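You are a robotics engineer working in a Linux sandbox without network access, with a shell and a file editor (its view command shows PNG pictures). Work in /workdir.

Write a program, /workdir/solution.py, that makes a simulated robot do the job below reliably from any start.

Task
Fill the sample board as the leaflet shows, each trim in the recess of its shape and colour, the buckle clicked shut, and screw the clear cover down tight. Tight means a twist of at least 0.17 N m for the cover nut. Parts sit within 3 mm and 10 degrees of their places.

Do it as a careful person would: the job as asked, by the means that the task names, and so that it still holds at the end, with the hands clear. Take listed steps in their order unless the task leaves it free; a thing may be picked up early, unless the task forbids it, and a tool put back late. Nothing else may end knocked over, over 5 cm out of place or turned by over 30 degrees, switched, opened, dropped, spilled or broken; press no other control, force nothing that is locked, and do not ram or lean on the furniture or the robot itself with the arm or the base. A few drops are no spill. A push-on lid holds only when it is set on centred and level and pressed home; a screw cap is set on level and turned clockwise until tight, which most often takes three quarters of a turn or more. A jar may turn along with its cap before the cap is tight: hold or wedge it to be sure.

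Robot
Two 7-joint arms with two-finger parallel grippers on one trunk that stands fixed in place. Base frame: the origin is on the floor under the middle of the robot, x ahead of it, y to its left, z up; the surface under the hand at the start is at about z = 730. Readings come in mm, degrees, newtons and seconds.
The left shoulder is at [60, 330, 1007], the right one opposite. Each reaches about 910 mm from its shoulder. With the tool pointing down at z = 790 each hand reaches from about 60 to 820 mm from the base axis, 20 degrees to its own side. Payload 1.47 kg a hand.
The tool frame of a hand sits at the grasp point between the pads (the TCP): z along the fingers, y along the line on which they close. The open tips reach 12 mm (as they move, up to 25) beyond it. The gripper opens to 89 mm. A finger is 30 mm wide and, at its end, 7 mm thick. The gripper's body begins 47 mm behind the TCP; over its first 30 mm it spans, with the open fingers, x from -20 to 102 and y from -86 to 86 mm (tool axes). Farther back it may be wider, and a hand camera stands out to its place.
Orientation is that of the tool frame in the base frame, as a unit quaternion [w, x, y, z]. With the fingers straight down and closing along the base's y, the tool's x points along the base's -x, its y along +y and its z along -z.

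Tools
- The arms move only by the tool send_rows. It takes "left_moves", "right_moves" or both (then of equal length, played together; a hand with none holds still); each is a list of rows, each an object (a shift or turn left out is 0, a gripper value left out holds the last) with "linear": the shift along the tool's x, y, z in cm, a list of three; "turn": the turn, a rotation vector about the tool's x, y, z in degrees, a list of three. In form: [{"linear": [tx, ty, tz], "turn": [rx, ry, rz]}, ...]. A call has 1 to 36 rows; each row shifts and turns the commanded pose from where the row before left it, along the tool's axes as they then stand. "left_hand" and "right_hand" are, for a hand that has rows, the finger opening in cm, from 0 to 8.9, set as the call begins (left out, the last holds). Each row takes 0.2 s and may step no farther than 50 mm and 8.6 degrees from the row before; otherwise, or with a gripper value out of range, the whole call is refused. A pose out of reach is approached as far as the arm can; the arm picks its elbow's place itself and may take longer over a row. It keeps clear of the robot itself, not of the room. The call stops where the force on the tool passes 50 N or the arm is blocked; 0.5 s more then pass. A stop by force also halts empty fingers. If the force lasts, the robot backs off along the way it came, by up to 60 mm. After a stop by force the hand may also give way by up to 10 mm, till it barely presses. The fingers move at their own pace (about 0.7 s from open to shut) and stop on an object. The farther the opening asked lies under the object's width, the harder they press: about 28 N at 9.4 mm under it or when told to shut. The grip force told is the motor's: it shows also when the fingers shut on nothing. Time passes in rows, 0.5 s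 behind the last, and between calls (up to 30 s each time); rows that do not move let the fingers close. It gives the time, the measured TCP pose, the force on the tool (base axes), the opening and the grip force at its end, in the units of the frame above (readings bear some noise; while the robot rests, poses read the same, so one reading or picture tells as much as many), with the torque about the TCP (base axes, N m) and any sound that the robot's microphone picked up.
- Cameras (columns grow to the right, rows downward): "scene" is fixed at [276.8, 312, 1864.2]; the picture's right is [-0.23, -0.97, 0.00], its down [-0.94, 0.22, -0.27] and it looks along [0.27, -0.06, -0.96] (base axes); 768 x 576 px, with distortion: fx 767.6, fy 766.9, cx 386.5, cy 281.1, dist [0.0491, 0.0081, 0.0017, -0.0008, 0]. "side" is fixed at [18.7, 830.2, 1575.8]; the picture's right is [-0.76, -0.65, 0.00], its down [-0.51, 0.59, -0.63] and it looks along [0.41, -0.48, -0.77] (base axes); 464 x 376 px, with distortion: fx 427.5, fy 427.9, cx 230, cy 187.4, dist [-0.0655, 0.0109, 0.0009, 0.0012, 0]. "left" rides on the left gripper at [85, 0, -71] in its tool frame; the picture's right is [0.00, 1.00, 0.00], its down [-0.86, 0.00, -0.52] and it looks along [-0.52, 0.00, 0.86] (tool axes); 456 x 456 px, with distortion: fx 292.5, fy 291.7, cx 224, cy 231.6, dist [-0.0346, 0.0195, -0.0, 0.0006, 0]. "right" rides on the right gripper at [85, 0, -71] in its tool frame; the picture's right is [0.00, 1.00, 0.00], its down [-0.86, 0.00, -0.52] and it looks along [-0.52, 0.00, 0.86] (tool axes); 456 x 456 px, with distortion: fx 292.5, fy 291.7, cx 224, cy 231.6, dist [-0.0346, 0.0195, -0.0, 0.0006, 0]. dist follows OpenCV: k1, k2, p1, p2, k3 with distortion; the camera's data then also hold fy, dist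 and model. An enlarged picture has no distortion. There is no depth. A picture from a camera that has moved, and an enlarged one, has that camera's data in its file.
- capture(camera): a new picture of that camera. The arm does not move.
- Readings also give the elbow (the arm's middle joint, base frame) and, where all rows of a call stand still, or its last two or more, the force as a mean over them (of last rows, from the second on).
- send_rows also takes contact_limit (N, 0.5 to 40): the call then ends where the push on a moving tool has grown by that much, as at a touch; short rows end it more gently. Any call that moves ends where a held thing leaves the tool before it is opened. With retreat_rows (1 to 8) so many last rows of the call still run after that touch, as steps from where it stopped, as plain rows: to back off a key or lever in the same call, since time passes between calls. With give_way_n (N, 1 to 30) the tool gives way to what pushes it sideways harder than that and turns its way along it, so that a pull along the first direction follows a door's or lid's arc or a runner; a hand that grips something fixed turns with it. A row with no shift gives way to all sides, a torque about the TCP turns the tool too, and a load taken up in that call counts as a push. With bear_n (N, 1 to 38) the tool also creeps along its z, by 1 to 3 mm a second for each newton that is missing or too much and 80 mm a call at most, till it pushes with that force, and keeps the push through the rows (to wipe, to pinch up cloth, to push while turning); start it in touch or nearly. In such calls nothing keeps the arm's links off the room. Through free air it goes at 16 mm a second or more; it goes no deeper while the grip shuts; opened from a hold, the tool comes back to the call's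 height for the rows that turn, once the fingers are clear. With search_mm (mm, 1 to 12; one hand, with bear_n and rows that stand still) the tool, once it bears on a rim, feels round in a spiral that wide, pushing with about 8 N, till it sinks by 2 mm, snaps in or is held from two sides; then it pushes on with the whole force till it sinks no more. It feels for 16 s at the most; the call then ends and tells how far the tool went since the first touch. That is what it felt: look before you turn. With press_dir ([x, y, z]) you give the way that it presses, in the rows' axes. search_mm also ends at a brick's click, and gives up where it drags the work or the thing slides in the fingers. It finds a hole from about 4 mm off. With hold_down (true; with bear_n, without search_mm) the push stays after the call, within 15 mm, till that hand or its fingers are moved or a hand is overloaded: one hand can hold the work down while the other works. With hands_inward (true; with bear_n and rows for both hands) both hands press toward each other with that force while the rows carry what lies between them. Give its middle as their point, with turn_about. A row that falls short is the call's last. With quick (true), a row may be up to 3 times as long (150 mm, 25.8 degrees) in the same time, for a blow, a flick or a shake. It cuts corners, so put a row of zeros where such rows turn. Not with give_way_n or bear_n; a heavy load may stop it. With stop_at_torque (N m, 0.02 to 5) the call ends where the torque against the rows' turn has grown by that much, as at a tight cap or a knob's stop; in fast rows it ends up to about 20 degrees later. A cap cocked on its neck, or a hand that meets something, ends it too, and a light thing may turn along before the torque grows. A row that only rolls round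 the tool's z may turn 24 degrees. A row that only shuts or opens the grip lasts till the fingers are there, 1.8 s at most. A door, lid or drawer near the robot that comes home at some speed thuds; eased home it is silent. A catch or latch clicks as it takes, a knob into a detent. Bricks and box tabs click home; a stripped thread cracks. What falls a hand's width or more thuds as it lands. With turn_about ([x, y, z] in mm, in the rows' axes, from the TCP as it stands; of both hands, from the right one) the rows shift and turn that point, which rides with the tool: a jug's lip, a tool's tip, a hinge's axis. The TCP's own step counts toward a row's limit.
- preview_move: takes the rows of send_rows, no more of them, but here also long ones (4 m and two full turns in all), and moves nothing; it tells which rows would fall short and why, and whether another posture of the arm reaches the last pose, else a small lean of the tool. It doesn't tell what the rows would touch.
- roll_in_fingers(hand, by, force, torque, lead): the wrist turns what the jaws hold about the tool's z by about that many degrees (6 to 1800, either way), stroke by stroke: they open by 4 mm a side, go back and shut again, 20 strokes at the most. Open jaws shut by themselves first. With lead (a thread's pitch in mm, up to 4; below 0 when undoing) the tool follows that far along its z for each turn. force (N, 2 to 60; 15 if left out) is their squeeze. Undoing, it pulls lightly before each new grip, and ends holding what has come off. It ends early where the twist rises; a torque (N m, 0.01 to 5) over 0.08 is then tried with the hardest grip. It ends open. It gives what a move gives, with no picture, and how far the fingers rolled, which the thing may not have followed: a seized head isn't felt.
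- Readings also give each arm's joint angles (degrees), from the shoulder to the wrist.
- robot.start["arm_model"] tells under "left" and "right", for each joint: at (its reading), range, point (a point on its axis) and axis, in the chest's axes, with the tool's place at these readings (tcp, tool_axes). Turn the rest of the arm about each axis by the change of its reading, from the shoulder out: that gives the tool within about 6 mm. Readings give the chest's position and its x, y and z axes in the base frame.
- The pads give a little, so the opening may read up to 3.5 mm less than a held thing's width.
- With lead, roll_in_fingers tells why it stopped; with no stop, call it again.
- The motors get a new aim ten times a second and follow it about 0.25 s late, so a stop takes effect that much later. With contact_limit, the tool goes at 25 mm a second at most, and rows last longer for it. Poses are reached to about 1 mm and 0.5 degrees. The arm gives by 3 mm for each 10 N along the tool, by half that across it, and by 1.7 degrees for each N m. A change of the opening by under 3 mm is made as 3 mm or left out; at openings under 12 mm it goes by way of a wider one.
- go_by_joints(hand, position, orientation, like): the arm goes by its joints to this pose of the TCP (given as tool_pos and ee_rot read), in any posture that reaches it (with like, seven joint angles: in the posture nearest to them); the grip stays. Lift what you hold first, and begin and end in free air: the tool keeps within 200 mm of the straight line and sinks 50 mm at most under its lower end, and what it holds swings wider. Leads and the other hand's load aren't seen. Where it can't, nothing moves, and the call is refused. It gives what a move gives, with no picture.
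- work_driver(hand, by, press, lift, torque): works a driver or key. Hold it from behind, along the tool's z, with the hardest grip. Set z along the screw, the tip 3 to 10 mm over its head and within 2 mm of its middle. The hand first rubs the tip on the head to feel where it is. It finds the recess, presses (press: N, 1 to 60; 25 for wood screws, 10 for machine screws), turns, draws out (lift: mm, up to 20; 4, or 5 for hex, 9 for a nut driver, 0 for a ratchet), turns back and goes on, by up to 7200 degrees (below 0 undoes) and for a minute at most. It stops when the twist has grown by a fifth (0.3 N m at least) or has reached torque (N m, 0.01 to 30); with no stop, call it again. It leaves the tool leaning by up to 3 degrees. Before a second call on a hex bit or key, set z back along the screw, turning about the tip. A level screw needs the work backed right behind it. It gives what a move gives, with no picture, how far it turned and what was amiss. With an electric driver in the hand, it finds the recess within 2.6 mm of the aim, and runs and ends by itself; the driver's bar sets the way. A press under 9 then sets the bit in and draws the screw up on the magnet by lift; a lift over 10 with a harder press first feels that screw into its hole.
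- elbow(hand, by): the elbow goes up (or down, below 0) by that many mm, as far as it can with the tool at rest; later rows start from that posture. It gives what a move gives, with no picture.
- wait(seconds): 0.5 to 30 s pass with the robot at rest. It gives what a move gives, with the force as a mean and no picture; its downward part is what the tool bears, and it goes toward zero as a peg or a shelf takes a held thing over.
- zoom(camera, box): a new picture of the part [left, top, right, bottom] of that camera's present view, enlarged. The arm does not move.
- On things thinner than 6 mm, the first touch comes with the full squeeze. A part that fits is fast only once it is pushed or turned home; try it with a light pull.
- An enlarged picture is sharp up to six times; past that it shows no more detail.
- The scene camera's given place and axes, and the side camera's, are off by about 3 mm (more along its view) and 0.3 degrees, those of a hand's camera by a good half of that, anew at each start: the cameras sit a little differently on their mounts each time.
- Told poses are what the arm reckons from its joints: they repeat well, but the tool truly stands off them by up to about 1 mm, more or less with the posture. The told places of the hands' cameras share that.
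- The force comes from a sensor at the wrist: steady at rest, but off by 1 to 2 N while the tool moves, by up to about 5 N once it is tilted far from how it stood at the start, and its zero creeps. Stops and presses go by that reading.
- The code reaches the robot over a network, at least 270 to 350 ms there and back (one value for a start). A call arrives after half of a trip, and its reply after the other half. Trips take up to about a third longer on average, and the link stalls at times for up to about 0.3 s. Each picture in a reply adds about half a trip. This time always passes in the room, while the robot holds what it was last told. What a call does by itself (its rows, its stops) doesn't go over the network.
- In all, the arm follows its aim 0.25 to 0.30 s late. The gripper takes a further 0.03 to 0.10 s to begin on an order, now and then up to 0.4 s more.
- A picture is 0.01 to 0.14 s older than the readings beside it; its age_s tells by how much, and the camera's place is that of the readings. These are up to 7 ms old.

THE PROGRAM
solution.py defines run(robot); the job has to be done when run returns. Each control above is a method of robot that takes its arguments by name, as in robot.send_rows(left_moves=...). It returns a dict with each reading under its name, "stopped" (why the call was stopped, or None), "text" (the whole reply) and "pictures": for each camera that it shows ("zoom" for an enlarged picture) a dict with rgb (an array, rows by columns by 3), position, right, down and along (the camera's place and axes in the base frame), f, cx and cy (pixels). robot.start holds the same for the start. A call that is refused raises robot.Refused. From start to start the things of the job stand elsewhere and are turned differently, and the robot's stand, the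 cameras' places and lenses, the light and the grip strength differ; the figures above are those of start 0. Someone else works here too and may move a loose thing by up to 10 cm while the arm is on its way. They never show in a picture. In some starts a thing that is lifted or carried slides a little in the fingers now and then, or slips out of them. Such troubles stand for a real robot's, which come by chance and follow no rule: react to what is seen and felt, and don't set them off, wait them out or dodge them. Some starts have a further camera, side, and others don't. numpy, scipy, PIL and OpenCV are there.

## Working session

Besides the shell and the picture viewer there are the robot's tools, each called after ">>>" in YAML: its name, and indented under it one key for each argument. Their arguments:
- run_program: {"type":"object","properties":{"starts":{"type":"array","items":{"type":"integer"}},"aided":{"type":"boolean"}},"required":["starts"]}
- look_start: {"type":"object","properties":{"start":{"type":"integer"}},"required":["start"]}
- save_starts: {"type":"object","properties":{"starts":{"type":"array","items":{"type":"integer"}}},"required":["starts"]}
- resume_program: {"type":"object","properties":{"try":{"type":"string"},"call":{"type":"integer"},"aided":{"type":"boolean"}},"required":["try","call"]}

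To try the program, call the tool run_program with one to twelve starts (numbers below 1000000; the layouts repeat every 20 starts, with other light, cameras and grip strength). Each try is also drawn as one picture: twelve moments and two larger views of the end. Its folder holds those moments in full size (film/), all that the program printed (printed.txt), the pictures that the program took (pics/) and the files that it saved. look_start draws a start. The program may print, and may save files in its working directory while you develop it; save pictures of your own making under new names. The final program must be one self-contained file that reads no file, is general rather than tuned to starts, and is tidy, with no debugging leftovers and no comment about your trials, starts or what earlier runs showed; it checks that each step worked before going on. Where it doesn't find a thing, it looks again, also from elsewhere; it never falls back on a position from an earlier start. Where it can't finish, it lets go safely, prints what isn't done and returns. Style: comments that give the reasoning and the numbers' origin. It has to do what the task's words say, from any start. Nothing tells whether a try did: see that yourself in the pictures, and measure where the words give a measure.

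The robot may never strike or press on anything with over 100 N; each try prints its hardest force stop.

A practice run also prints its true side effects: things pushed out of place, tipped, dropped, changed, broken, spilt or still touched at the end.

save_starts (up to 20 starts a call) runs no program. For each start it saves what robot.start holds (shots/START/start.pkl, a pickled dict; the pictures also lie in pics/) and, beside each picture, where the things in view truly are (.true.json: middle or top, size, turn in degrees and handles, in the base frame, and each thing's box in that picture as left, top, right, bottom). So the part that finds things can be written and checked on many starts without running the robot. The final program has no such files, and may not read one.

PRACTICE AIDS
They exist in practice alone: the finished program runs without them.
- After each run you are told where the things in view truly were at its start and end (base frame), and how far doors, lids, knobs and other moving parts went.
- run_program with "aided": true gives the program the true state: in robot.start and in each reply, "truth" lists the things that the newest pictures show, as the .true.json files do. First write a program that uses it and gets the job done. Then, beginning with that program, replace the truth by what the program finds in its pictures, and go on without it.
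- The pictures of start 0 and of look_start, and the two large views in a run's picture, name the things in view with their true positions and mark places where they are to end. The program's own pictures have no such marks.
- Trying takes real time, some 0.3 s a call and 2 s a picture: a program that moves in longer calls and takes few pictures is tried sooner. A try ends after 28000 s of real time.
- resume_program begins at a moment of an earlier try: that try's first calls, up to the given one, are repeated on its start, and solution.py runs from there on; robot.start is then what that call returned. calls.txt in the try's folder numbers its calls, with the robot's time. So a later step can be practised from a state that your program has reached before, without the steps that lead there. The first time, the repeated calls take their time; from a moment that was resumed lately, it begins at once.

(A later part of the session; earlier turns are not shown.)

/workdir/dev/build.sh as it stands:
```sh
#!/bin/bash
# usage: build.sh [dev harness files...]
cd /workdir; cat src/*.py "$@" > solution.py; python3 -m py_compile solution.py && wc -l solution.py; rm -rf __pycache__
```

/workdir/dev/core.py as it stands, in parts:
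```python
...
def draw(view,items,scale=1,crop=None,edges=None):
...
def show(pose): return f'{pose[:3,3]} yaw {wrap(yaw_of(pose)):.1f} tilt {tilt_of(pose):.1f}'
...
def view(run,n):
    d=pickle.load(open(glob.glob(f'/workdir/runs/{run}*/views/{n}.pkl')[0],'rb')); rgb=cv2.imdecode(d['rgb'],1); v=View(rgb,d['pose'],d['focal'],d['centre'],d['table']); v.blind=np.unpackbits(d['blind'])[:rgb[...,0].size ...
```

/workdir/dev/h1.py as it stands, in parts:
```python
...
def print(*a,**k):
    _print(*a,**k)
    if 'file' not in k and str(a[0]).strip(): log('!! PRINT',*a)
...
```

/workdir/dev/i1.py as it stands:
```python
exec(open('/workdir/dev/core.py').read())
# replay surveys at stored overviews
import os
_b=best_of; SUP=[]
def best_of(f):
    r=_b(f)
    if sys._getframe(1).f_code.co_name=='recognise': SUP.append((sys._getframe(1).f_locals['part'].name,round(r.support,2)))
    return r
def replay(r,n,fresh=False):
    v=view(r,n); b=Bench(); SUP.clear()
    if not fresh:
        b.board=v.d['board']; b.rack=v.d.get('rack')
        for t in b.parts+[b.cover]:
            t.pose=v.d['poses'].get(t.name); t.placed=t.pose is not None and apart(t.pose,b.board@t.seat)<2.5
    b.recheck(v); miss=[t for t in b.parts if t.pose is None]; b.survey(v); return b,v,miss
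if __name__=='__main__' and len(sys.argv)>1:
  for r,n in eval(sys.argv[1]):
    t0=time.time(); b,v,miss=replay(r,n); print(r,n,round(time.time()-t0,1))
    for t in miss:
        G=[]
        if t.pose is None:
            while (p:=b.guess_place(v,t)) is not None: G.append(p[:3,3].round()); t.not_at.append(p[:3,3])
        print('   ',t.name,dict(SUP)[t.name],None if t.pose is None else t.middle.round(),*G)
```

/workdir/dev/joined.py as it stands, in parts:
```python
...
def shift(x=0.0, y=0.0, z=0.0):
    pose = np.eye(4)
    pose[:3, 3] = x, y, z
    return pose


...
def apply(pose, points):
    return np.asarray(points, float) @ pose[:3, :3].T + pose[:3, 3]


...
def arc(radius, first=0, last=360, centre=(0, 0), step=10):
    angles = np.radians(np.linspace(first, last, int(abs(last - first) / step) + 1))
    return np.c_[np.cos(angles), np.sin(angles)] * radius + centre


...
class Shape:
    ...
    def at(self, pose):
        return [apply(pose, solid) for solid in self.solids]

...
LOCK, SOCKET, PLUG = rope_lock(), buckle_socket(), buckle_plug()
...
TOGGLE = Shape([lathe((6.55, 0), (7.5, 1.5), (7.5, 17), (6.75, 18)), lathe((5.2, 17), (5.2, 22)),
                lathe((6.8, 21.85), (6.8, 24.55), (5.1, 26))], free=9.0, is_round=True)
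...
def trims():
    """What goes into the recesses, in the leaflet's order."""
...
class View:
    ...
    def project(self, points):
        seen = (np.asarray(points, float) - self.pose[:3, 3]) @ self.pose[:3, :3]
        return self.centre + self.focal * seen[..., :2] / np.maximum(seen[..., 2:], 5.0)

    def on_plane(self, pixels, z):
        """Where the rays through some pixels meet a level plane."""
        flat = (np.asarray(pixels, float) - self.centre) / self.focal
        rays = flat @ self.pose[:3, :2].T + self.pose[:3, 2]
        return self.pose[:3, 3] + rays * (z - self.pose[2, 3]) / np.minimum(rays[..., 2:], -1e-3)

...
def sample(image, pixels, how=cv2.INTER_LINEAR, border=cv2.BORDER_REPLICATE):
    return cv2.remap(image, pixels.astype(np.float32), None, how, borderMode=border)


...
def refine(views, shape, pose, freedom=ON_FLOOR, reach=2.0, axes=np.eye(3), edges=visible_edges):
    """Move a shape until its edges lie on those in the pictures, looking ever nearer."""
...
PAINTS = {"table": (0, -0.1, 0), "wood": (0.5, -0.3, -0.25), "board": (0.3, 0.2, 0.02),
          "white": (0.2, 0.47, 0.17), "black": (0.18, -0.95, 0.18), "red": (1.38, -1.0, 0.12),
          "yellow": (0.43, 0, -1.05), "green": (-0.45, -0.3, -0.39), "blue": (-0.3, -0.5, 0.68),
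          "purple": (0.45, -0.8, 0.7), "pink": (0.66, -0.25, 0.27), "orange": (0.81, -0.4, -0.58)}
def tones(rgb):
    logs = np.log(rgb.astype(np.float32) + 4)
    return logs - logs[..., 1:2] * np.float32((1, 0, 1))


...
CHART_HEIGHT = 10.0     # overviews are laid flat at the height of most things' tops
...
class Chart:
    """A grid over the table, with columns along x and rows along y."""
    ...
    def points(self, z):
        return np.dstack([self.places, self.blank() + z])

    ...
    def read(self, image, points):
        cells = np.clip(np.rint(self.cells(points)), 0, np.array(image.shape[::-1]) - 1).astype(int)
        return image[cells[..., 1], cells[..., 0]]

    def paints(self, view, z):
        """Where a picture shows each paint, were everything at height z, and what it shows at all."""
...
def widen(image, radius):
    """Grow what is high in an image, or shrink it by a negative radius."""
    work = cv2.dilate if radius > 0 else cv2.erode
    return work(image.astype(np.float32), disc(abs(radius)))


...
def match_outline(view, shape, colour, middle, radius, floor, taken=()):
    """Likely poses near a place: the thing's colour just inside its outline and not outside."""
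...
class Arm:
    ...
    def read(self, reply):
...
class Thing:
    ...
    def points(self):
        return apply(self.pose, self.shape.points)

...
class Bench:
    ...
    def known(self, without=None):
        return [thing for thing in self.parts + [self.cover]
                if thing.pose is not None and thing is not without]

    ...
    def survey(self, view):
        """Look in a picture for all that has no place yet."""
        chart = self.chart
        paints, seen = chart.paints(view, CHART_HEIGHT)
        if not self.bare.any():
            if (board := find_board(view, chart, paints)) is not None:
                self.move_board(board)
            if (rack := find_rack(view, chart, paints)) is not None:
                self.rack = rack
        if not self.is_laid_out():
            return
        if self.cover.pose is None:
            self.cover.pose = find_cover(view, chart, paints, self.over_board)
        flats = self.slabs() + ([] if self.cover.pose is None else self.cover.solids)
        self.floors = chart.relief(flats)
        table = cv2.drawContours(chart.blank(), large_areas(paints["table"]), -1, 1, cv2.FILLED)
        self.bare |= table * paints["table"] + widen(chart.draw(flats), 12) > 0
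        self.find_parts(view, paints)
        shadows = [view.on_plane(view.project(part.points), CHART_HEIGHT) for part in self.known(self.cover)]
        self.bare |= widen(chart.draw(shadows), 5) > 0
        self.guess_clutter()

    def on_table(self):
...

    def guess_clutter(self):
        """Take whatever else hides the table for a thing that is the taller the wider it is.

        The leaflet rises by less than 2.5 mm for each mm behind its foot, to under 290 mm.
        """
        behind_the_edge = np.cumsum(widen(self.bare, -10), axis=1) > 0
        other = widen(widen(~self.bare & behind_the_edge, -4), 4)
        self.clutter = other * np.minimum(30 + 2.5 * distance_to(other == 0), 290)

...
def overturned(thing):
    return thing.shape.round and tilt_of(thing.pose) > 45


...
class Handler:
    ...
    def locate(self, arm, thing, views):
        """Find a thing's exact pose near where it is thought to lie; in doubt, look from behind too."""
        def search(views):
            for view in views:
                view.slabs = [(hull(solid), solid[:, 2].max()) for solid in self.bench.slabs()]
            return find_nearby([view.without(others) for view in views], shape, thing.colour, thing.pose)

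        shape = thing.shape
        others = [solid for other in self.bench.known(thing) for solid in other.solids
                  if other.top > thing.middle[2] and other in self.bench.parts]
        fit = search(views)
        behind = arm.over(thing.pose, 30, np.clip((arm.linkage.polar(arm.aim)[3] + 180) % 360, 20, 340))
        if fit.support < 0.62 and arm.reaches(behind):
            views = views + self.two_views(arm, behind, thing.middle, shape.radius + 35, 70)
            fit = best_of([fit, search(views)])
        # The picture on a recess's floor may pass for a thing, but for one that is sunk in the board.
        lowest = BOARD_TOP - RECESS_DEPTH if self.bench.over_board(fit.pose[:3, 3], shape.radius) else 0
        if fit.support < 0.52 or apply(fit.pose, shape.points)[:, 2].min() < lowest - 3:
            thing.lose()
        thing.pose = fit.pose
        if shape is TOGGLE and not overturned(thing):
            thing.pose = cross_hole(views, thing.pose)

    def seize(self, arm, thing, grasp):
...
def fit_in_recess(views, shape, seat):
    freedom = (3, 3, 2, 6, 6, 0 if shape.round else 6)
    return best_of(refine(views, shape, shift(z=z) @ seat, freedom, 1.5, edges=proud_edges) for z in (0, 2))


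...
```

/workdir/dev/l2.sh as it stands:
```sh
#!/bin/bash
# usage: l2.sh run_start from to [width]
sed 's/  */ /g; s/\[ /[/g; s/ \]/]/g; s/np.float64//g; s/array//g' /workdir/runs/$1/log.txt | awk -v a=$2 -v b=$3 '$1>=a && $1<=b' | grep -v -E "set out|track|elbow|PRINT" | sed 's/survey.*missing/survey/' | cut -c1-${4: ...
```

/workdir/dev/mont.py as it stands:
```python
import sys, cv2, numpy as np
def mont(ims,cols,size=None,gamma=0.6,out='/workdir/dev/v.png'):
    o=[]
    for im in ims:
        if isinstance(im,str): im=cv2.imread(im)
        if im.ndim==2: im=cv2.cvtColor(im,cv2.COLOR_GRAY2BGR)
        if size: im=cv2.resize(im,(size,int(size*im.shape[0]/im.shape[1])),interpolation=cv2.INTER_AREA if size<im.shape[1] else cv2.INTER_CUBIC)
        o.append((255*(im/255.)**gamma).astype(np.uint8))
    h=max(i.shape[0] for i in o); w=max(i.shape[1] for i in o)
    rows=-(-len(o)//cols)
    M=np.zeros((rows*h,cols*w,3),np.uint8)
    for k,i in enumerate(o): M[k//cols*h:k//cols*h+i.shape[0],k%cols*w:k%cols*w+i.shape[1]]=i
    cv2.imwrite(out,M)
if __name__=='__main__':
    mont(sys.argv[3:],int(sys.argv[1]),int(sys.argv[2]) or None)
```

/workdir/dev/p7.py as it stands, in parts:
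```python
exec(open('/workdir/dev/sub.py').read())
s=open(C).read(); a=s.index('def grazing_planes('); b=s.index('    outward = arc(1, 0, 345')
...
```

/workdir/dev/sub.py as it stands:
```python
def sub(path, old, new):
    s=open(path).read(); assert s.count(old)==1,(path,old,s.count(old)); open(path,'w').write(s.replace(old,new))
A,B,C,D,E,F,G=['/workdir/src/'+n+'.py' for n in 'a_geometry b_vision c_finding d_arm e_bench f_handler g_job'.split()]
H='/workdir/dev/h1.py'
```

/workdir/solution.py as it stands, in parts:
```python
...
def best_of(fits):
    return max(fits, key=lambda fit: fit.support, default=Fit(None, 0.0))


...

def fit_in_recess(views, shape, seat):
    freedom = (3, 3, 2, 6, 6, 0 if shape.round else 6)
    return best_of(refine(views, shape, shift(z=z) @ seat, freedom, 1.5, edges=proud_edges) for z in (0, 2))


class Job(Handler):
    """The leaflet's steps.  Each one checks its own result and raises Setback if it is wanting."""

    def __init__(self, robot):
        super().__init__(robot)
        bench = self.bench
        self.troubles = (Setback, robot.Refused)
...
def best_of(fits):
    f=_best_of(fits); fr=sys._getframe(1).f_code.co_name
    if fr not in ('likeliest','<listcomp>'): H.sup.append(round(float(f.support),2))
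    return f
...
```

View /workdir/dev/v.png

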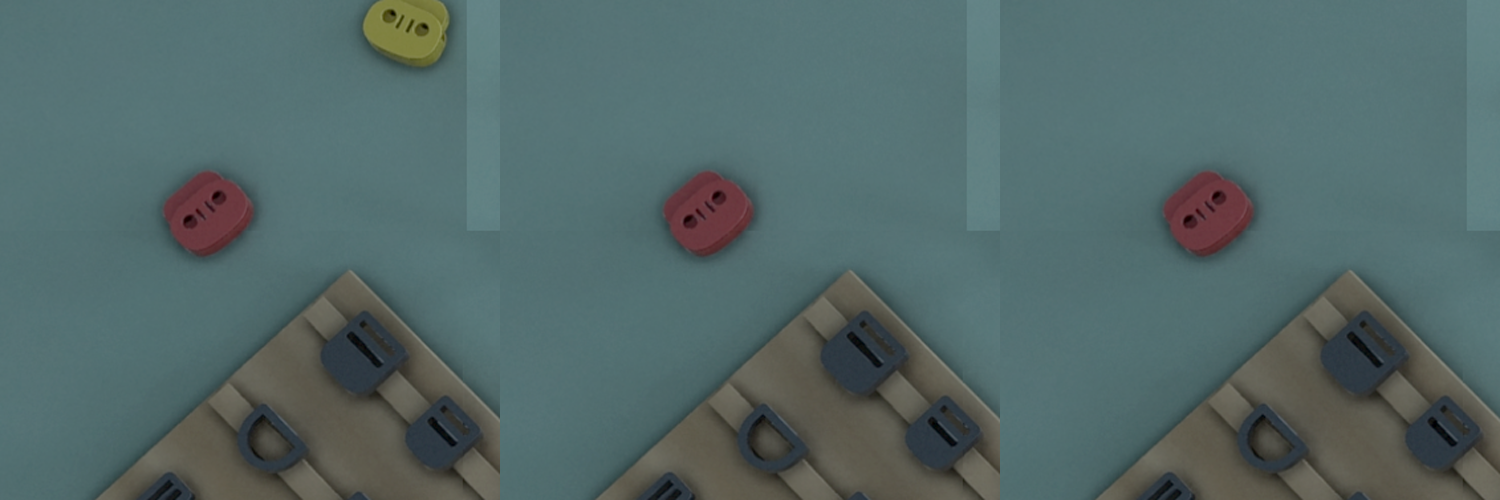

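```bash
cd /workdir && cat > dev/j5.py <<'EOF'
exec(open('/workdir/dev/core.py').read())
# tones of the coloured parts in first overviews, and the share classed rightly
rows={}
for d in sorted(glob.glob('runs/031*')+glob.glob('runs/028*')+glob.glob('runs/025*')):
    run=d.split('/')[1]
    try: v=view(run,8); w=view(run,9)
    except Exception: continue
    for t in trims():
        p=w.d['poses'].get(t.name)
        if run=='031_start77' and t.colour=='red': p=shift(550,-283)
        if p is None or t.colour=='black': continue
        m=apply(p,t.shape.middle); ch=Chart(m[:2],25); P,seen=ch.paints(v,m[2])
        body=widen(ch.draw(v.on_plane(v.project(s),m[2]) for s in t.shape.at(p)),-2)>0
        tone=(tones(sample(v.smooth,v.project(ch.points(m[2]))))-v.table)[body]
        sh={k:P[k][body].mean() for k in P}; other=max((k for k in sh if k!=t.colour),key=sh.get)
        rows.setdefault(t.colour,[]).append((sh[t.colour],run[-2:],other,np.median(tone,0),v.table))
for c,r in rows.items():
    r.sort(key=lambda x:x[0]); T=np.array([x[3] for x in r])
    print(c,PAINTS[c],'median',np.median(T,0),'min',T.min(0),'max',T.max(0))
    print('   ',[(round(x[0],2),x[1],x[2]) for x in r[:4]],r[0][3],r[0][4])
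EOF
python3 dev/j5.py | sed 's/np.float64//g'; for s in 73 75 77; do dev/l2.sh 031_start$s 0 9999 150 | sed -n '/take cover/,/DONE lay/p' | grep -E "hold|lower|SETB" | head -14; echo; done
```

```text
blue (-0.3, -0.5, 0.68) median [-0.32 -0.56  0.7 ] min [-0.39 -0.61  0.66] max [-0.23 -0.47  0.73]
    [((0.99), '66', 'purple'), ((1.0), '67', 'purple'), ((1.0), '60', 'purple'), ((1.0), '51', 'purple')] [-0.36 -0.59  0.71] [-0.45  4.38  0.01]
green (-0.45, -0.3, -0.39) median [-0.47 -0.24 -0.39] min [-0.53 -0.41 -0.43] max [-0.37 -0.05 -0.36]
    [((0.69), '53', 'orange'), ((0.74), '73', 'orange'), ((1.0), '60', 'table'), ((1.0), '78', 'table')] [-0.37 -0.35 -0.38] [-0.41  4.64  0.05]
yellow (0.43, 0, -1.05) median [ 0.4   0.2  -1.05] min [ 0.37  0.01 -1.12] max [ 0.44  0.26 -0.93]
    [((0.76), '59', 'purple'), ((0.8), '79', 'purple'), ((1.0), '77', 'wood'), ((1.0), '76', 'wood')] [ 0.4   0.01 -1.  ] [-0.48  4.69  0.04]
red (1.38, -1.0, 0.12) median [ 1.37 -1.04  0.12] min [ 1.23 -1.1   0.1 ] max [ 1.44 -0.85  0.13]
    [((0.93), '75', 'purple'), ((0.93), '55', 'purple'), ((0.97), '77', 'pink'), ((1.0), '79', 'pink')] [ 1.31 -1.05  0.12] [-0.43  4.58  0.03]
white (0.2, 0.47, 0.17) median [0.18 0.43 0.17] min [0.15 0.33 0.15] max [0.23 0.53 0.19]
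    [((0.92), '73', 'black'), ((0.93), '79', 'black'), ((0.93), '59', 'black'), ((0.94), '63', 'black')] [0.15 0.33 0.18] [-0.43  4.53  0.04]
pink (0.66, -0.25, 0.27) median [ 0.68 -0.12  0.3 ] min [ 0.64 -0.28  0.28] max [ 0.72 -0.05  0.32]
    [((0.98), '56', 'red'), ((0.98), '74', 'purple'), ((0.99), '54', 'red'), ((1.0), '48', 'table')] [ 0.69 -0.28  0.29] [-0.47  4.44  0.08]
purple (0.45, -0.8, 0.7) median [ 0.54 -0.76  0.8 ] min [ 0.5  -0.85  0.75] max [ 0.59 -0.65  0.82]
    [((0.97), '61', 'black'), ((0.97), '61', 'black'), ((0.99), '76', 'white'), ((0.99), '77', 'black')] [ 0.57 -0.79  0.8 ] [-0.43  4.3   0.07]
orange (0.81, -0.4, -0.58) median [ 0.84 -0.27 -0.59] min [ 0.8  -0.32 -0.65] max [ 0.88 -0.15 -0.55]
    [((0.87), '69', 'wood'), ((0.89), '76', 'wood'), ((0.9), '49', 'wood'), ((0.91), '64', 'wood')] [ 0.87 -0.27 -0.61] [-0.5   4.32  0.03]
 482 1011 hold [0.27 -0.09 0.51] [-0.29 -11.58 11.91] sup [0.95] view 143
 487 1016 hold [0.29 -0.16 -2.41] [1.38 11.44 -11.95] sup [0.62] view 144
 492 1020 hold [-0.01 0.06 2.06] [-1.11 -0.12 0.14] sup [0.83] view 145
 494 1026 lower [-0.17 0.06 12.36] 0.0 F [-0.9 0.9 -2.2]
 499 1027 hold [-0.01 -0.02 0.01] [-0.05 -0.21 0.03] sup [0.83] view 146
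 501 1032 lower [-0.11 -0.02 12.89] 0.2 F [-0.7 0.7 -1.9]
 506 1033 hold [0.02 0.08 -0.94] [-0.25 -13.03 -13.77] sup [0.99] view 147
 511 1038 !! SETBACK in see_hold the cover has slid in the fingers sup [0.28] view 148
 571 1137 hold [-0.1 -0.19 1.24] [-1. 0.02 -0.53] sup [0.68] view 159
 573 1145 lower [-0.42 0.32 -0.66] 0.2 F [-0.3 0.6 -2.3]

 501 1048 hold [-0.25 -0.16 -0.81] [0.27 1.99 -2.2] sup [0.56] view 142
 506 1052 hold [-0.33 -0.17 0.03] [-0.08 -0.11 -0.04] sup [0.62] view 143
 508 1057 lower [-0.1 -0.48 13.77] 0.3 F [0.2 -0.3 -1.6]
 513 1058 hold [-0.26 -0.16 0.07] [0.07 1.53 -0.01] sup [0.58] view 144
 515 1064 lower [-0.13 0.35 13.85] -0.1 F [0.5 -0.3 -1.8]
 520 1065 hold [-0.1 0.13 0.51] [0.06 1.44 4.05] sup [0.49] view 145
 525 1069 hold [-0.06 -0.11 1.65] [-0.92 -1.2 -2.3] sup [0.67] view 146
 530 1073 hold [-0.09 -0.15 0.02] [-0.09 -0.01 0.02] sup [0.62] view 147
 532 1079 lower [0.2 0.06 10.84] -0.1 F [-0.2 -0.2 -2.5]
 537 1080 hold [-0.1 -0.12 -0.02] [-0.26 -0.72 -0.08] sup [0.65] view 148
 539 1088 lower [0.6 0.29 -0.02] 0.1 F [0.1 0. -2.3]

 526 1119 hold [-0.08 -0.07 -2.31] [0.9 -13.37 14.15] sup [0.84] view 150
 531 1124 hold [0.26 -0.06 -0.36] [0.4 11.08 -14.2] sup [0.73] view 151
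 536 1129 hold [-0.04 0.11 2.22] [-1.15 -0.23 0.12] sup [0.87] view 152
 538 1138 lower [-0.57 0.43 0.12] -0.3 F [0.1 0.8 -1.6]
```

```bash
cd /workdir && cat dev/i3.py | head -30; cat > dev/j6.py <<'EOF'
exec(open('/workdir/dev/core.py').read())
v=view('031_start77',8)
L=match_outline(v,LOCK,'red',np.array([552.5,-280]),10,0)
ims=[]
for r in L:
    f=refine([v],LOCK,r.pose,(5,5,0,0,0,10),2.0); print(show(r.pose),round(r.support,2),'->',show(f.pose),round(f.support,2))
    ims.append(draw(v,[(LOCK,f.pose)],crop=(np.array([550,-283,10.]),35,400)))
ch=Chart(np.array([552.5,-280]),50); P,seen=ch.paints(v,5.5); ims.append(cv2.resize(np.uint8(P['red']*255+P['pink']*120),(400,400),interpolation=0))
mont(ims,5,gamma=1)
EOF
python3 dev/j6.py
```

```text
A_=sys_argv=__import__('sys').argv[1:]; __import__('sys').argv[1:]=[]
exec(open('/workdir/dev/i1.py').read())
for r in A_:
    L=[l for l in open(f'runs/{r}/log.txt') if ' survey ' in l]
    n=int(L[1].split()[-1]); t0=time.time(); b,v,miss=replay(r,n,True); P=view(r,n+1).d.get('poses',{})
    bad=[(t.name,None if t.pose is None else t.middle.round()) for t in b.parts+[b.cover] if t.pose is None or (t.name in P and apart(t.pose,P[t.name])>3)]
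    print(r,n,len(P),round(time.time()-t0),sorted(SUP,key=lambda s:s[1])[:2],bad)
[ 553.5 -285.     0. ] yaw 110.0 tilt 0.0 0.55 -> [ 551.42 -284.34    0.  ] yaw 109.3 tilt 0.0 0.41
[ 551.5 -281.     0. ] yaw -80.0 tilt 0.0 0.55 -> [ 550.6 -281.9    0. ] yaw -77.8 tilt 0.0 0.34
[ 550.5 -285.     0. ] yaw -110.0 tilt 0.0 0.52 -> [ 552.44 -284.44   -0.  ] yaw -111.3 tilt 0.0 0.41
[ 552.5 -281.     0. ] yaw 70.0 tilt 0.0 0.52 -> [ 553.53 -281.76    0.  ] yaw 73.7 tilt 0.0 0.37
```

View /workdir/dev/v.png

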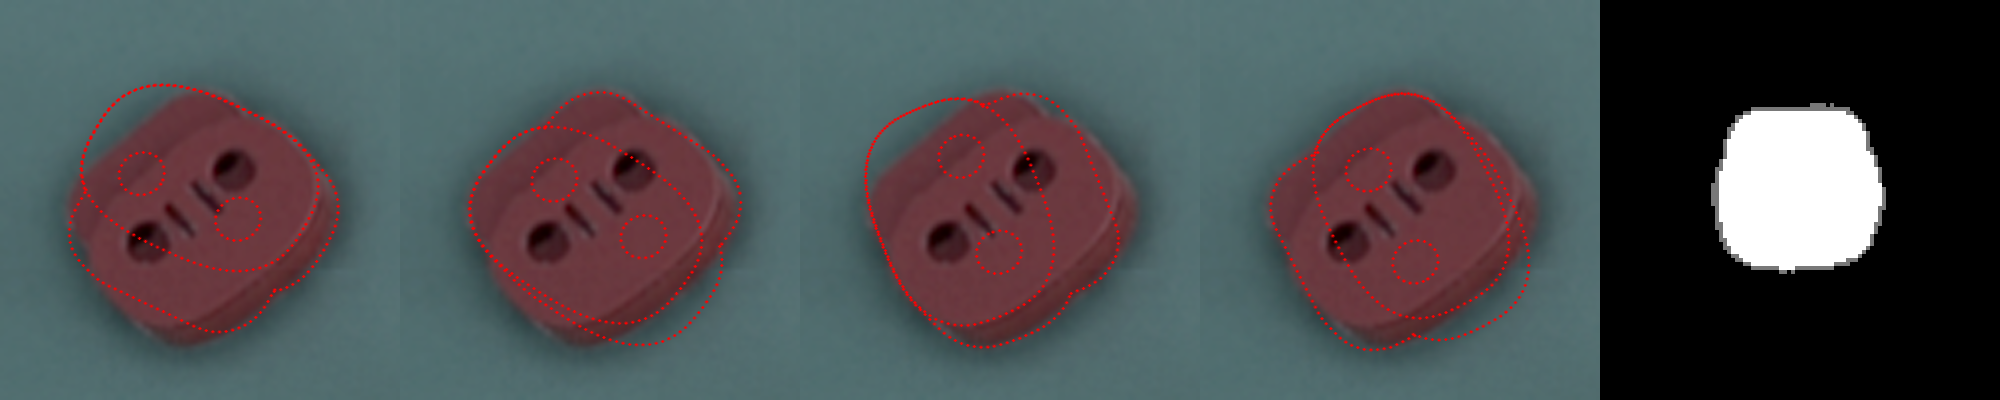

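```bash
cd /workdir && cat > /tmp/p.py <<'EOF'
exec(open('dev/sub.py').read())
sub(E,'''        shadows = [view.on_plane(view.project(part.points), CHART_HEIGHT) for part in self.known(self.cover)]
        self.bare |= widen(chart.draw(shadows), 5) > 0
        self.guess_clutter()
''','''        self.guess_clutter(view.on_plane(view.project(part.points), CHART_HEIGHT)
                           for part in self.known(self.cover))
''')
sub(E,'''    def guess_clutter(self):
        """Take whatever else hides the table for a thing that is the taller the wider it is.

        The leaflet rises by less than 2.5 mm for each mm behind its foot, to under 290 mm.
        """
''','''    def guess_clutter(self, known_outlines):
        """Take whatever else hides the table for a thing that is the taller the wider it is.

        The leaflet rises by less than 2.5 mm for each mm behind its foot, to under 290 mm.
        """
        self.bare |= widen(self.chart.draw(known_outlines), 5) > 0
''')
sub(F,'''        thing.pose = fit.pose
        if shape is TOGGLE and not overturned(thing):
''','''        thing.pose = fit.pose
        self.bench.guess_clutter([thing.points])
        if shape is TOGGLE and not overturned(thing):
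''')
EOF
python3 /tmp/p.py; for k in "rope lock" "strap ring" ladder socket toggle; do echo -n "$k: "; grep -h "SEATED.*$k" runs/028*/log.txt runs/031*/log.txt | sed -E 's/.*[[ ]([0-9.]+)\] view.*/\1/' | sort -n | head -14 | tr '\n' ' '; echo; done; dev/l2.sh 031_start79 290 330 170;  dev/l2.sh 031_start79 635 700 170
```

```text
rope lock: 0.63 0.69 0.69 0.7 0.7 0.7 0.71 0.71 0.72 0.72 0.72 0.72 0.73 0.73 
strap ring: 0.65 0.66 0.68 0.69 0.69 0.69 0.69 0.7 0.7 0.7 0.71 0.71 0.72 0.72 
ladder: 0.63 0.69 0.71 0.72 0.73 0.75 0.75 0.76 0.76 0.76 0.77 0.77 0.77 0.78 
socket: 0.58 0.64 0.65 0.65 0.66 0.67 0.67 0.69 0.69 0.69 0.69 0.7 0.7 0.7 
toggle: 0.63 0.66 0.7 0.71 0.71 0.73 0.73 0.74 0.75 0.76 0.76 0.77 0.77 0.78 
 290 566 take buckle socket left square polar [-63. 496. 30. 171. 0. 0.] gap 44 32.0 31.9 28.5 N held [-0.2 0. 29.61] F [-0.4 0.1 -0.2] sup [0.73] view 91
 294 574 hold [-0.46 0. -0.02] [0.02 -0.47 0.1] truth err [-0.3 0.07 -0.58] -0 tilt 90 sup [0.76] view 93
 296 579 lower [0.17 0.54 1.99] -0.0 F [-0.7 0.3 0.]
 299 583 lower [-0.13 0.26 1.48] -0.0 F [-0.5 0.5 0.]
 304 590 locate buckle socket [406.45 207. 11.49] yaw -90.6 tilt 0.0 moved [-0.02 0.01 -1.63] truth err [-0.55 -0. -0.86] -1 tilt 90 sup [0.15, 0.15, 0.68, 0.68] view 95
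 304 590 !! NOT seated buckle socket [1.12 -0.38 -0.34] yaw -0.6 tilt 0.0 truth err [-0.55 -0. -0.86] -1 tilt 90 sup [] view 95
 304 590 !! slide False
 304 590 !! slide False
 308 603 locate buckle socket [406.97 207.12 11.84] yaw -90.1 tilt 0.0 moved [0.51 0.13 0.35] truth err [-0.03 0.12 -0.51] -0 tilt 90 sup [0.12, 0.18, 0.77, 0.78] view 97
 312 609 take buckle socket left square polar [-20. 368. 41. 289. -0. -0.] gap 44 32.0 31.9 28.0 N held [0.12 0. 29.37] F [0.1 0.1 -0.4] sup [0.83] view 98
 316 613 hold [-0.21 -0.25 -0.01] [-0.06 -0.63 -0.33] truth err [-0.64 -0.67 -0.65] -1 tilt 90 sup [0.9] view 100
 318 618 lower [-0.13 -0.38 2.37] 0.2 F [-0.3 0.2 0.2]
 321 622 lower [0.21 0.38 -0.03] -0.3 F [-0.6 0.6 -0.1]
 326 629 SEATED buckle socket [0.52 0.52 -0.47] yaw -0.4 tilt 1.3 truth err [-0.35 -0.41 -0.61] -0 tilt 90 sup [0.8] view 102
 638 1251 locate near cover nut [291.1 20.42 0.51] yaw 3.3 tilt 0.0 moved [0.56 -1.06 0.51] sup [0.13, 0.19, 0.72, 0.77] view 179
 642 1260 take near cover nut left square polar [-53. 386. 29. 177. 0. 0.] gap 34 21.5 22.1 27.8 N held [-0.04 -0. 28.39] F [0.7 0.7 0.] sup [0.87] view 180
 644 1264 !! stopped send_rows stopped in row 8 (left hand): the held thing left the tool; the commanded pose is now the measured one
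 644 1264 !! SETBACK in pass_over the near cover nut has slipped sup [] view 180
 644 1264 !! goal [369.18 387.06 104.99] yaw 29.7 tilt 179.9 at [324.1 60.2 83.8] yaw 112.3 tilt 179.8 [48.6 -1.4 -3.1 147.4 0.3 33.8 -22.4]
 644 1264 emptied [('near cover nut', 0.0)]
 655 1271 recheck lost [] board True
 655 1271 survey [] sup [0.7, 0.94, 0.69] view 181
 661 1292 locate near cover nut [283.25 31.6 12.46] yaw 2.5 tilt 180.0 moved [0.67 -0.09 -0.34] sup [0.16, 0.18, 0.72, 0.74] view 183
 664 1304 !! SETBACK in seize the near cover nut is not where it was sup [0.0] view 184
 676 1317 recheck lost [] board True
 676 1317 survey [] sup [0.7, 0.94, 0.78] view 185
 682 1337 locate near cover nut [274.17 -64.54 11.99] yaw -4.3 tilt 180.0 moved [0.77 -0.63 -0.81] sup [0.17, 0.18, 0.74, 0.76] view 187
 691 1364 locate near cover nut [275.08 -64.28 13.52] yaw -3.7 tilt 180.0 moved [0.91 0.27 1.53] sup [0.18, 0.18, 0.77, 0.78] view 189
 695 1379 take near cover nut right swing polar [50. 330. 28. 25. 2. -5.] gap 34 21.5 21.6 27.8 N held [-12.06 0. 15.31] F [-0.1 0. 0.2] sup [0.93] view 190
 700 1393 lower [0.61 -0.13 -0.34] -0.6 F [0.8 0.1 0.4]
```

```bash
cd /workdir && grep "SEATED buckle socket.*0.58" runs/028*/log.txt runs/031*/log.txt | cut -c1-200; cat > dev/j7.py <<'EOF'
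exec(open('/workdir/dev/core.py').read())
ims=[]
for run,n in (('031_start79',95),):
    V=[view(run,n-1),view(run,n)]; board=view(run,n+1).d['board']
    seat=board@[t for t in trims() if t.shape is SOCKET][0].seat
    for z in (0,2):
        f=refine(V,SOCKET,shift(z=z)@seat,(3,3,2,6,6,6),1.5,edges=proud_edges); print(show(inv(seat)@f.pose),f.support)
    for xy in arc(1,0,270,step=90):
        g=refine(V,SOCKET,shift(*xy)@seat,(3,3,2,6,6,6),1.0,edges=proud_edges); print(xy,show(inv(seat)@g.pose),g.support)
    f=fit_in_recess(V,SOCKET,seat)
    for v in V: ims+=[draw(v,[],crop=(apply(seat,SOCKET.middle),32,450)),draw(v,[(SOCKET,f.pose)],crop=(apply(seat,SOCKET.middle),32,450),edges=proud_edges)]
mont(ims,4,gamma=1)
EOF
python3 dev/j7.py
```

```text
runs/028_start60/log.txt: 456   948 SEATED buckle socket [ 0.83  0.46 -0.29] yaw 0.7 tilt 1.7 truth err [-0.58  0.25 -0.09] 1 tilt 90 sup [0.79] view 140
runs/028_start64/log.txt:1165  2139 SEATED buckle socket [ 0.74  0.29 -0.64] yaw -0.0 tilt 1.1 truth err [-1.13 -0.58 -0.06] 1 tilt 90 sup [0.77] view 257
runs/028_start67/log.txt: 446   912 SEATED buckle socket [-0.    0.39  0.04] yaw -0.6 tilt 2.5 truth err [-0.02 -0.52  0.54] -1 tilt 90 sup [0.58] view 119
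runs/031_start77/log.txt: 352   740 SEATED buckle socket [ 0.86 -0.31 -0.22] yaw -0.8 tilt 1.6 truth err [ 0.55 -0.74  0.58] -1 tilt 90 sup [0.7] view 102
[ 0.75 -0.08 -0.33] yaw -0.4 tilt 1.8 0.549629614420016
[ 0.52 -0.12 -0.49] yaw -0.5 tilt 1.6 0.5208556261523861
[1. 0.] [ 0.65 -0.01 -0.32] yaw -0.5 tilt 2.2 0.5271385601960628
[0. 1.] [ 0.13 -0.38 -0.73] yaw 0.2 tilt 4.1 0.5795575785945795
[-1.  0.] [ 0.49 -0.28 -0.68] yaw -0.6 tilt 0.7 0.5584220294419935
[-0. -1.] [ 0.98 -0.22 -0.2 ] yaw -0.8 tilt 1.6 0.6999335183119116
```

View /workdir/dev/v.png

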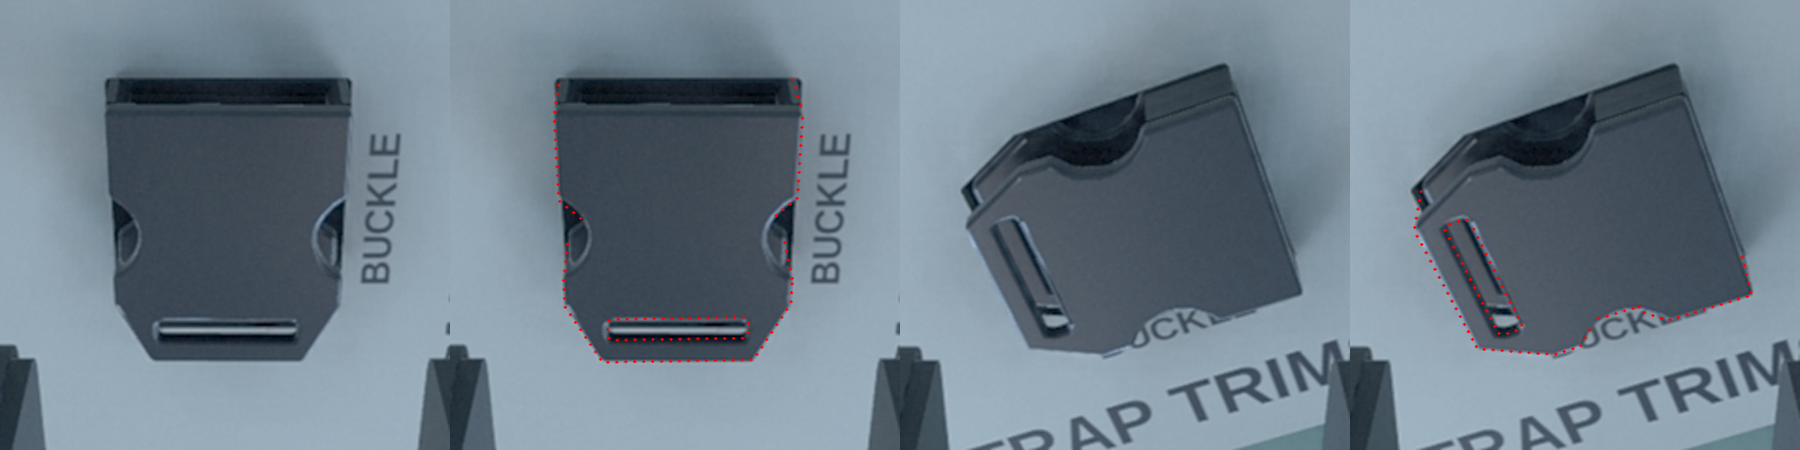

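```bash
cd /workdir && cat > /tmp/p.py <<'EOF'
exec(open('dev/sub.py').read())
sub(G,'''def fit_in_recess(views, shape, seat):
    freedom = (3, 3, 2, 6, 6, 0 if shape.round else 6)
    return best_of(refine(views, shape, shift(z=z) @ seat, freedom, 1.5, edges=proud_edges) for z in (0, 2))
''','''def fit_in_recess(views, shape, seat):
    """A trim's pose in its recess or on the rim.  Glints on its bevels may call for further starts."""
    def fits_from(starts, reach):
        return [refine(views, shape, shift(*start) @ seat, (3, 3, 2, 6, 6, 0 if shape.round else 6),
                       reach, edges=proud_edges) for start in starts]

    fits = fits_from([(0, 0, 0), (0, 0, 2)], 1.5)
    if best_of(fits).support < 0.65:
        fits += fits_from(arc(1, 0, 315, step=45), 1.0)
    return best_of(fits)
''')
EOF
python3 /tmp/p.py; dev/build.sh; awk 'length>100' solution.py | wc -l; awk 'length>105' solution.py | wc -l; awk 'length>110' solution.py | wc -l; python3 - <<'EOF'
import ast,re,collections
s=open('/workdir/solution.py').read(); t=ast.parse(s)
words=collections.Counter()
for n in ast.walk(t):
    if isinstance(n,ast.Name) and isinstance(n.ctx,ast.Load): words[n.id]+=1
    if isinstance(n,ast.Attribute) and isinstance(n.ctx,ast.Load): words[n.attr]+=1
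for n in ast.walk(t):
    name=None
    if isinstance(n,(ast.FunctionDef,ast.ClassDef)): name=n.name
    if isinstance(n,ast.Name) and isinstance(n.ctx,ast.Store): name=n.id
    if isinstance(n,ast.Attribute) and isinstance(n.ctx,ast.Store): name=n.attr
    if isinstance(n,ast.alias): name=n.asname or n.name
    if name and not words[name] and name not in('_','__init__'): print('unused',name,n.lineno)
for f in ast.walk(t):
    if isinstance(f,ast.FunctionDef):
        loads={n.id for n in ast.walk(f) if isinstance(n,ast.Name) and isinstance(n.ctx,ast.Load)}
        st={n.id for n in ast.walk(f) if isinstance(n,ast.Name) and isinstance(n.ctx,ast.Store)}|{a.arg for a in f.args.args}
        if st-loads-{'_'}: print(f.name,st-loads-{'_'})
EOF
```

```text
2223 solution.py
100
44
14
unused run 2218
unused force 1014
survey {'seen'}
feel_hold {'self'}
```

```bash
cd /workdir && cp -r src dev/src_pre_tidy && for f in src/*.py; do awk -v f=${f:4:1} 'length>100{print f NR":"$0}' $f; done
```

```text
a91:                      arc(a, 180, 270, (left + a, low + a)), arc(a, 270, 360, (right - a, low + a))])
a146:        self.rests = (0, 90, 180) if is_round else (0,)     # turns about y in which it may come to rest
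a250:              + [POST + (*post, 0) for post in POSTS] + [STUD.points + (*stud, POST_TOP) for stud in STUDS],
a254:PANE = box(np.linspace(-146, 146, 20), np.linspace(-105, 105, 15), (0,))    # tells what it would touch
a257:              + [lathe((radius, COVER_THICK), centre=stud) for radius in (3.9, 5.9) for stud in STUDS])
b37:            shown &= (points[:, 2] > top - 2) | (depth_inside(outline, self.on_plane(pixels, top)) < 0)
b118:    """The bounds of the recesses' floors: the rim on the camera's side, the wall's foot opposite."""
b183:            weights = weights / (1 + ((misses - slopes @ step) / np.maximum(near / 2, slack / 2)) ** 2)
c14:    sight, steps = views[-1].pose[:3, 3] - apply(pose, shape.middle), np.linspace(-spread, spread, 9)
c55:    return np.median(found[greenish], 0) if otherwise is None or greenish.mean() > 0.2 else otherwise
c102:        """Where a picture shows each paint, were everything at height z, and what it shows at all."""
c145:        turned = cv2.warpAffine(stencil, cv2.getRotationMatrix2D((half, half), -yaw, 1), inner.shape)
c184:    pose = along_sight(view, shift(z=CHART_HEIGHT - COVER_THICK) @ rough.pose, middle, top - CHART_HEIGHT)
c207:                # What is hidden counts against a pose only a little, as long as some of the colour shows.
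c245:        mask = np.where(rim > 1, mask, (mask | paints["board"] | paints["white"]) & (np.maximum(foot, rim) < -2))
c265:    angles = box(turns, range(0, 181, 10), (0,)) if shape.round else box(turns, range(10, 90, 15), turns)
c267:    room = np.transpose([plane[3] - (plane[:3] @ attitudes @ shape.points.T).max(1) for plane in planes])
c274:    return [Fit(shift(*places[k]) @ turn(*rotation_of(attitudes[k])), 0.5) for k in np.argsort(-agree.sum(1))[:30]]
c280:        scans = (scan(views, shape, swung(shape, rough.pose, *swing), 3, range(-20, 21, 2)) for swing in swings)
c284:    outlines = likeliest(match_outline(views[-1], shape, colour, middle[:2], 14, floor)) + [Fit(pose, 0.5)]
c292:                      for rough in itertools.chain(aslant, any_attitude(views, shape, colour, middle)))
c294:        spun = [confirm(views, shape, Fit(odd.pose @ turn(z=spin), 0.5), ANY_WAY, 3.0) for spin in range(0, 360, 15)]
c309:        return best_of(refine([view], shape, start, (*freedom, 0 if shape.round else 3), reach, axes,
c345:            for left, top, width, height, area in stats[1:] if 80 < area < 5000 and max(width, height) < 130]
d38:    points = np.vstack([box(*(np.linspace(low, high, int((high - low) / step) + 2) for low, high in spans))
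d76:        reply = self.robot.zoom(camera=self.name, box=[int(left), int(top), int(right), int(bottom)])
d109:        model, chest = start["arm_model"][side], np.subtract(start["chest position"], (0, 0, TABLE_Z))
d149:            miss = np.r_[tool[:3, 3] - reached[:3, 3], 300 * np.radians(rotation_of(tool @ inv(reached)))]
d152:            rates = np.c_[np.cross(axes, reached[:3, 3] - points), 300 * axes].T * (1, 1, 0, 1, 1, 1, 1)
d185:        self.sounds += "".join(line for line in reply["text"].splitlines() if line.startswith("heard"))
d193:        return view.without([apply(self.pose, solid) for solid in finger_solids(self.gap, 0.8) + [body]], 0)
d204:        fit = best_of(refine(views, tips, shift(*axes @ guess), (5, 5, 5, 0, 0, 0), 1.5, axes, tip_edges)
d214:            first, second = (refine([view], BOARD, board, (9, 9, 1, 0, 0, 3)).pose for view in views)
d215:            x, y, _ = np.degrees((first - second)[:3, 3] @ self.pose[:3, :3] / 2 / views[1].pose[2, 3])
d223:        """Whether the hand gets to a pose and 50 mm above it, clear of its stop and of both shoulders."""
d226:                and norm(np.c_[hand[:, 0], abs(hand[:, 1])] - abs(self.linkage.shoulder), axis=1).min() > 135
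d272:        return self.send([self.aim @ turn(z=angle * k / count) for k in range(1, count + 1)], **options)
e64:        self.nuts = [Thing(f"{which} cover nut", NUT, "yellow", shift(*stud, POST_TOP + COVER_THICK))
e68:        self.bare, self.floors, self.clutter = self.chart.blank() > 0, self.chart.blank(), self.chart.blank()
e112:        fit = refine_around(views, BOARD, self.board, 6, (3, 3, 0.3, 0, 0, 1), 2.0, self.board_edges)
e118:        self.move_board(refine(views, BOARD, fit.pose, (0.7, 0.7, 0.3, 0, 0, 0.3), 1.0, edges=recess_edges).pose)
e132:        return self.cover.pose is not None and any(map(self.over_board, apply(self.cover.pose, PANE)))
e165:        solids = [apply(self.board, rim) for rim, trim in zip(RIMS, self.trims) if trim.colour in colours]
e171:        view = view.without(taken + [other.points for other in self.known() if other.shape is TOGGLE])
e175:                likely += match_outline(view, part.shape, part.colour, middle, abs(radius - half_width) + 6,
e177:        fit = best_of(confirm([view], part.shape, rough, (5, 5, 0, 0, 0, 10)) for rough in likeliest(likely))
e183:        for part in sorted(missing, key=lambda part: (part.shape is not TOGGLE, -part.shape.radius)):
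e202:        poses = [pose for pose in poses if all(norm((place - pose[:3, 3])[:2]) > 5 for place in part.not_at)]
e228:        """Other places on the bare table with room for the open fingers, near and roomy ones first."""
e251:    """The tool astride a thing with its lowest corner so far above the thing's, and what it spans."""
e256:    tool = tool @ turn(y=-lean) @ shift(-0.38 * lean - slide, sides.min() + width / 2, -tip_reach(width))
e273:        for heading in [bearing(-thing.pose[:3, 2])] if tilt_of(thing.pose) < 135 else range(0, 360, 15):
e280:    wobbles = [turn(*angles)[1, :3] for angles in ((0, 0, 0), (4, 0, 0), (-4, 0, 0), (0, 0, 4), (0, 0, -4))]
e282:    for heading in np.r_[first + np.arange(0, 360, 15), np.add.outer(walls, (0, 90, 180, 270)).ravel()]:
e287:            yield cost, *astride(thing, heading, max(thing.shape.free - 6, 1.5), lean, slide), "rough"
e304:    """A thing's pose in the tool's frame once the jaws have centred it and, if it is nearly so, aligned it."""
e333:        loose = sorted((other for other in bench.known(thing) if other in bench.parts and not other.placed),
e337:        neighbours = [other for other in loose if seen_closely and norm(other.middle - thing.middle) < 80]
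e350:                hand = np.vstack([hand_points(round(width + more)) for more in (play, 2 * margin - 4)])
e370:                    if self.fitter.reaches(end @ inv(held)) and self.bench.headroom(heights, hand) > -3.5:
e380:        arms = self.arms[::-1] if len(thing.failed) % 2 else self.arms      # after failures they take turns
f45:                self.travel(arm, arm.linkage.from_polar(inward * heading, distance, 230, 180), WIDE_OPEN)
f77:        self.stand_back(but=None if arm.wound_up() and not arm.hold and apart(arm.aim, goal) > 150 else arm)
f85:        """Go to a pose with 12 mm to spare over all things, and no higher, in case the load slips."""
f93:                              for pose in (between(first, last, share) for share in np.linspace(0, 1, 5)))
f102:        if not arm.move(*route, goal, pace=pace, gap=gap) or norm((inv(goal) @ arm.pose)[:3, 3]) > 6:
f109:        room = self.bench.headroom(widen(self.bench.heights(), 10), apply(pose, hand_points(round(arm.gap))))
f139:        """Find a thing's exact pose near where it is thought to lie; in doubt, look from behind too."""
f143:            return find_nearby([view.without(others) for view in views], shape, thing.colour, thing.pose)
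f149:        behind = arm.over(thing.pose, 30, np.clip((arm.linkage.polar(arm.aim)[3] + 180) % 360, 20, 340))
f153:        # The picture on a recess's floor may pass for a thing, but for one that is sunk in the board.
f154:        lowest = BOARD_TOP - RECESS_DEPTH if self.bench.over_board(fit.pose[:3, 3], shape.radius) else 0
f171:        fit = refine_around([view], shape, thing.pose, 2, (3, 3, 0.2, 0, 0, 0 if shape.round else 3), 1.0)
f219:            if self.lower(self.fitter, shift(*self.fitter.aim[:2, :2] @ nudge * step) @ pose, **how) < slack:
f230:        thing.pose = thing.shape.resting(*thing.middle[:2], 0, bearing(goal[:3, 2]) if rest else yaw_of(goal), rest)
f239:            arm, part, grasp, goal = (planner.next_carry(thing, self.bench.board @ seat, seen_closely)
f242:            if measured != (arm, part):         # each hand grasps only what its own camera has measured
f243:                self.locate(arm, part, self.two_views(arm, grasp.tool, part.middle, part.shape.radius + 20, grasp.gap))
f259:        """Put down what a hand still holds: the cover where it came from, a part on the bare table."""
f281:        """Push the board 25 mm from the rack with shut fingers, beside a thing that has fallen between."""
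f285:        tool = self.squarely(board @ shift(BOARD_HALF[0] + 10, y, BOARD_TOP - 5 + tip_reach(0)), (90, -90))
g22:    """A trim's pose in its recess or on the rim.  Glints on its bevels may call for further starts."""
g75:        print(f"Not done: {', '.join(undone)}." if undone else "The board is filled and its cover is tight.")
g83:        views = self.two_views(arm, arm.over(trim.pose, 30) if tool is None else tool, trim.middle, 60,
g96:        """Hold a thing over a place on the board and measure both from there, so that errors cancel."""
g116:            if self.is_seated(trim, arm.aim) or self.slide_off_rim(trim) or self.slide_off_rim(trim):
g128:                arm.move(shift(*1.3 * trim.pose[:2, 2] / norm(trim.pose[:2, 2])) @ arm.aim @ turn(z=wrap(yaw_of(off), 180)), pace=0.5)
g153:        views = self.two_views(arm, arm.over(buckle, 25, arm.linkage.polar(arm.aim)[3]), buckle[:3, 3], 60, 70, True)
g157:        fit = best_of(refine(views, PLUG, found.pose @ shift(out) @ PLUG_HOME, (3, 1, 0.3, 0, 0, 3), 1.5,
g172:        # The edges of the half-shut fingers push its head; the prongs start to bend 2.5 mm from home.
g178:        arm.move(shift(*-behind[:3, 0] * (4 + apart(before, plug.seat) - 2.5)) @ tool, pace=3, contact_limit=3)
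g194:            return self.squarely(socket.pose @ shift(gap / 2 - SOCKET_HALF, 0, RECESS_DEPTH + 2 + tip_reach(gap)),
g223:        """Bring the cover 20 mm over a pose, or over its half turn, which looks the same; gives which."""
g235:            heading, _, _, roll = (arm.linkage.polar(way[1] @ grasp) - arm.linkage.polar(way[0] @ grasp))[:4]
g251:        """Hold the cover level over its seat, even if it turns in the fingers; gives the seat's pose."""
g269:        nudges = [turn(z=spin) for spin in (0, 0.5, -0.5, 0, 1, -1)] + [shift(*xy) for xy in arc(1.5, 0, 270, step=90)]
g291:        fit = refine_around([arm.look(apply(stud, STUD.middle), 20)], STUD, stud, 4, (3, 3, 0.3, 0, 0, 0), 1.0)
g309:        runs = [list(rolls) for free, rolls in itertools.groupby(range(335, 34, -10), is_free) if free]
g323:        fit = best_of(refine(views, NUT, shift(z=z) @ level(*nut.pose[:3, 3], 0), (3, 3, 3, 0, 0, 0))
g336:        resisted = not arm.roll(angle, pace, stop_at_torque=float(torque)) and "torque" in arm.stopped
```

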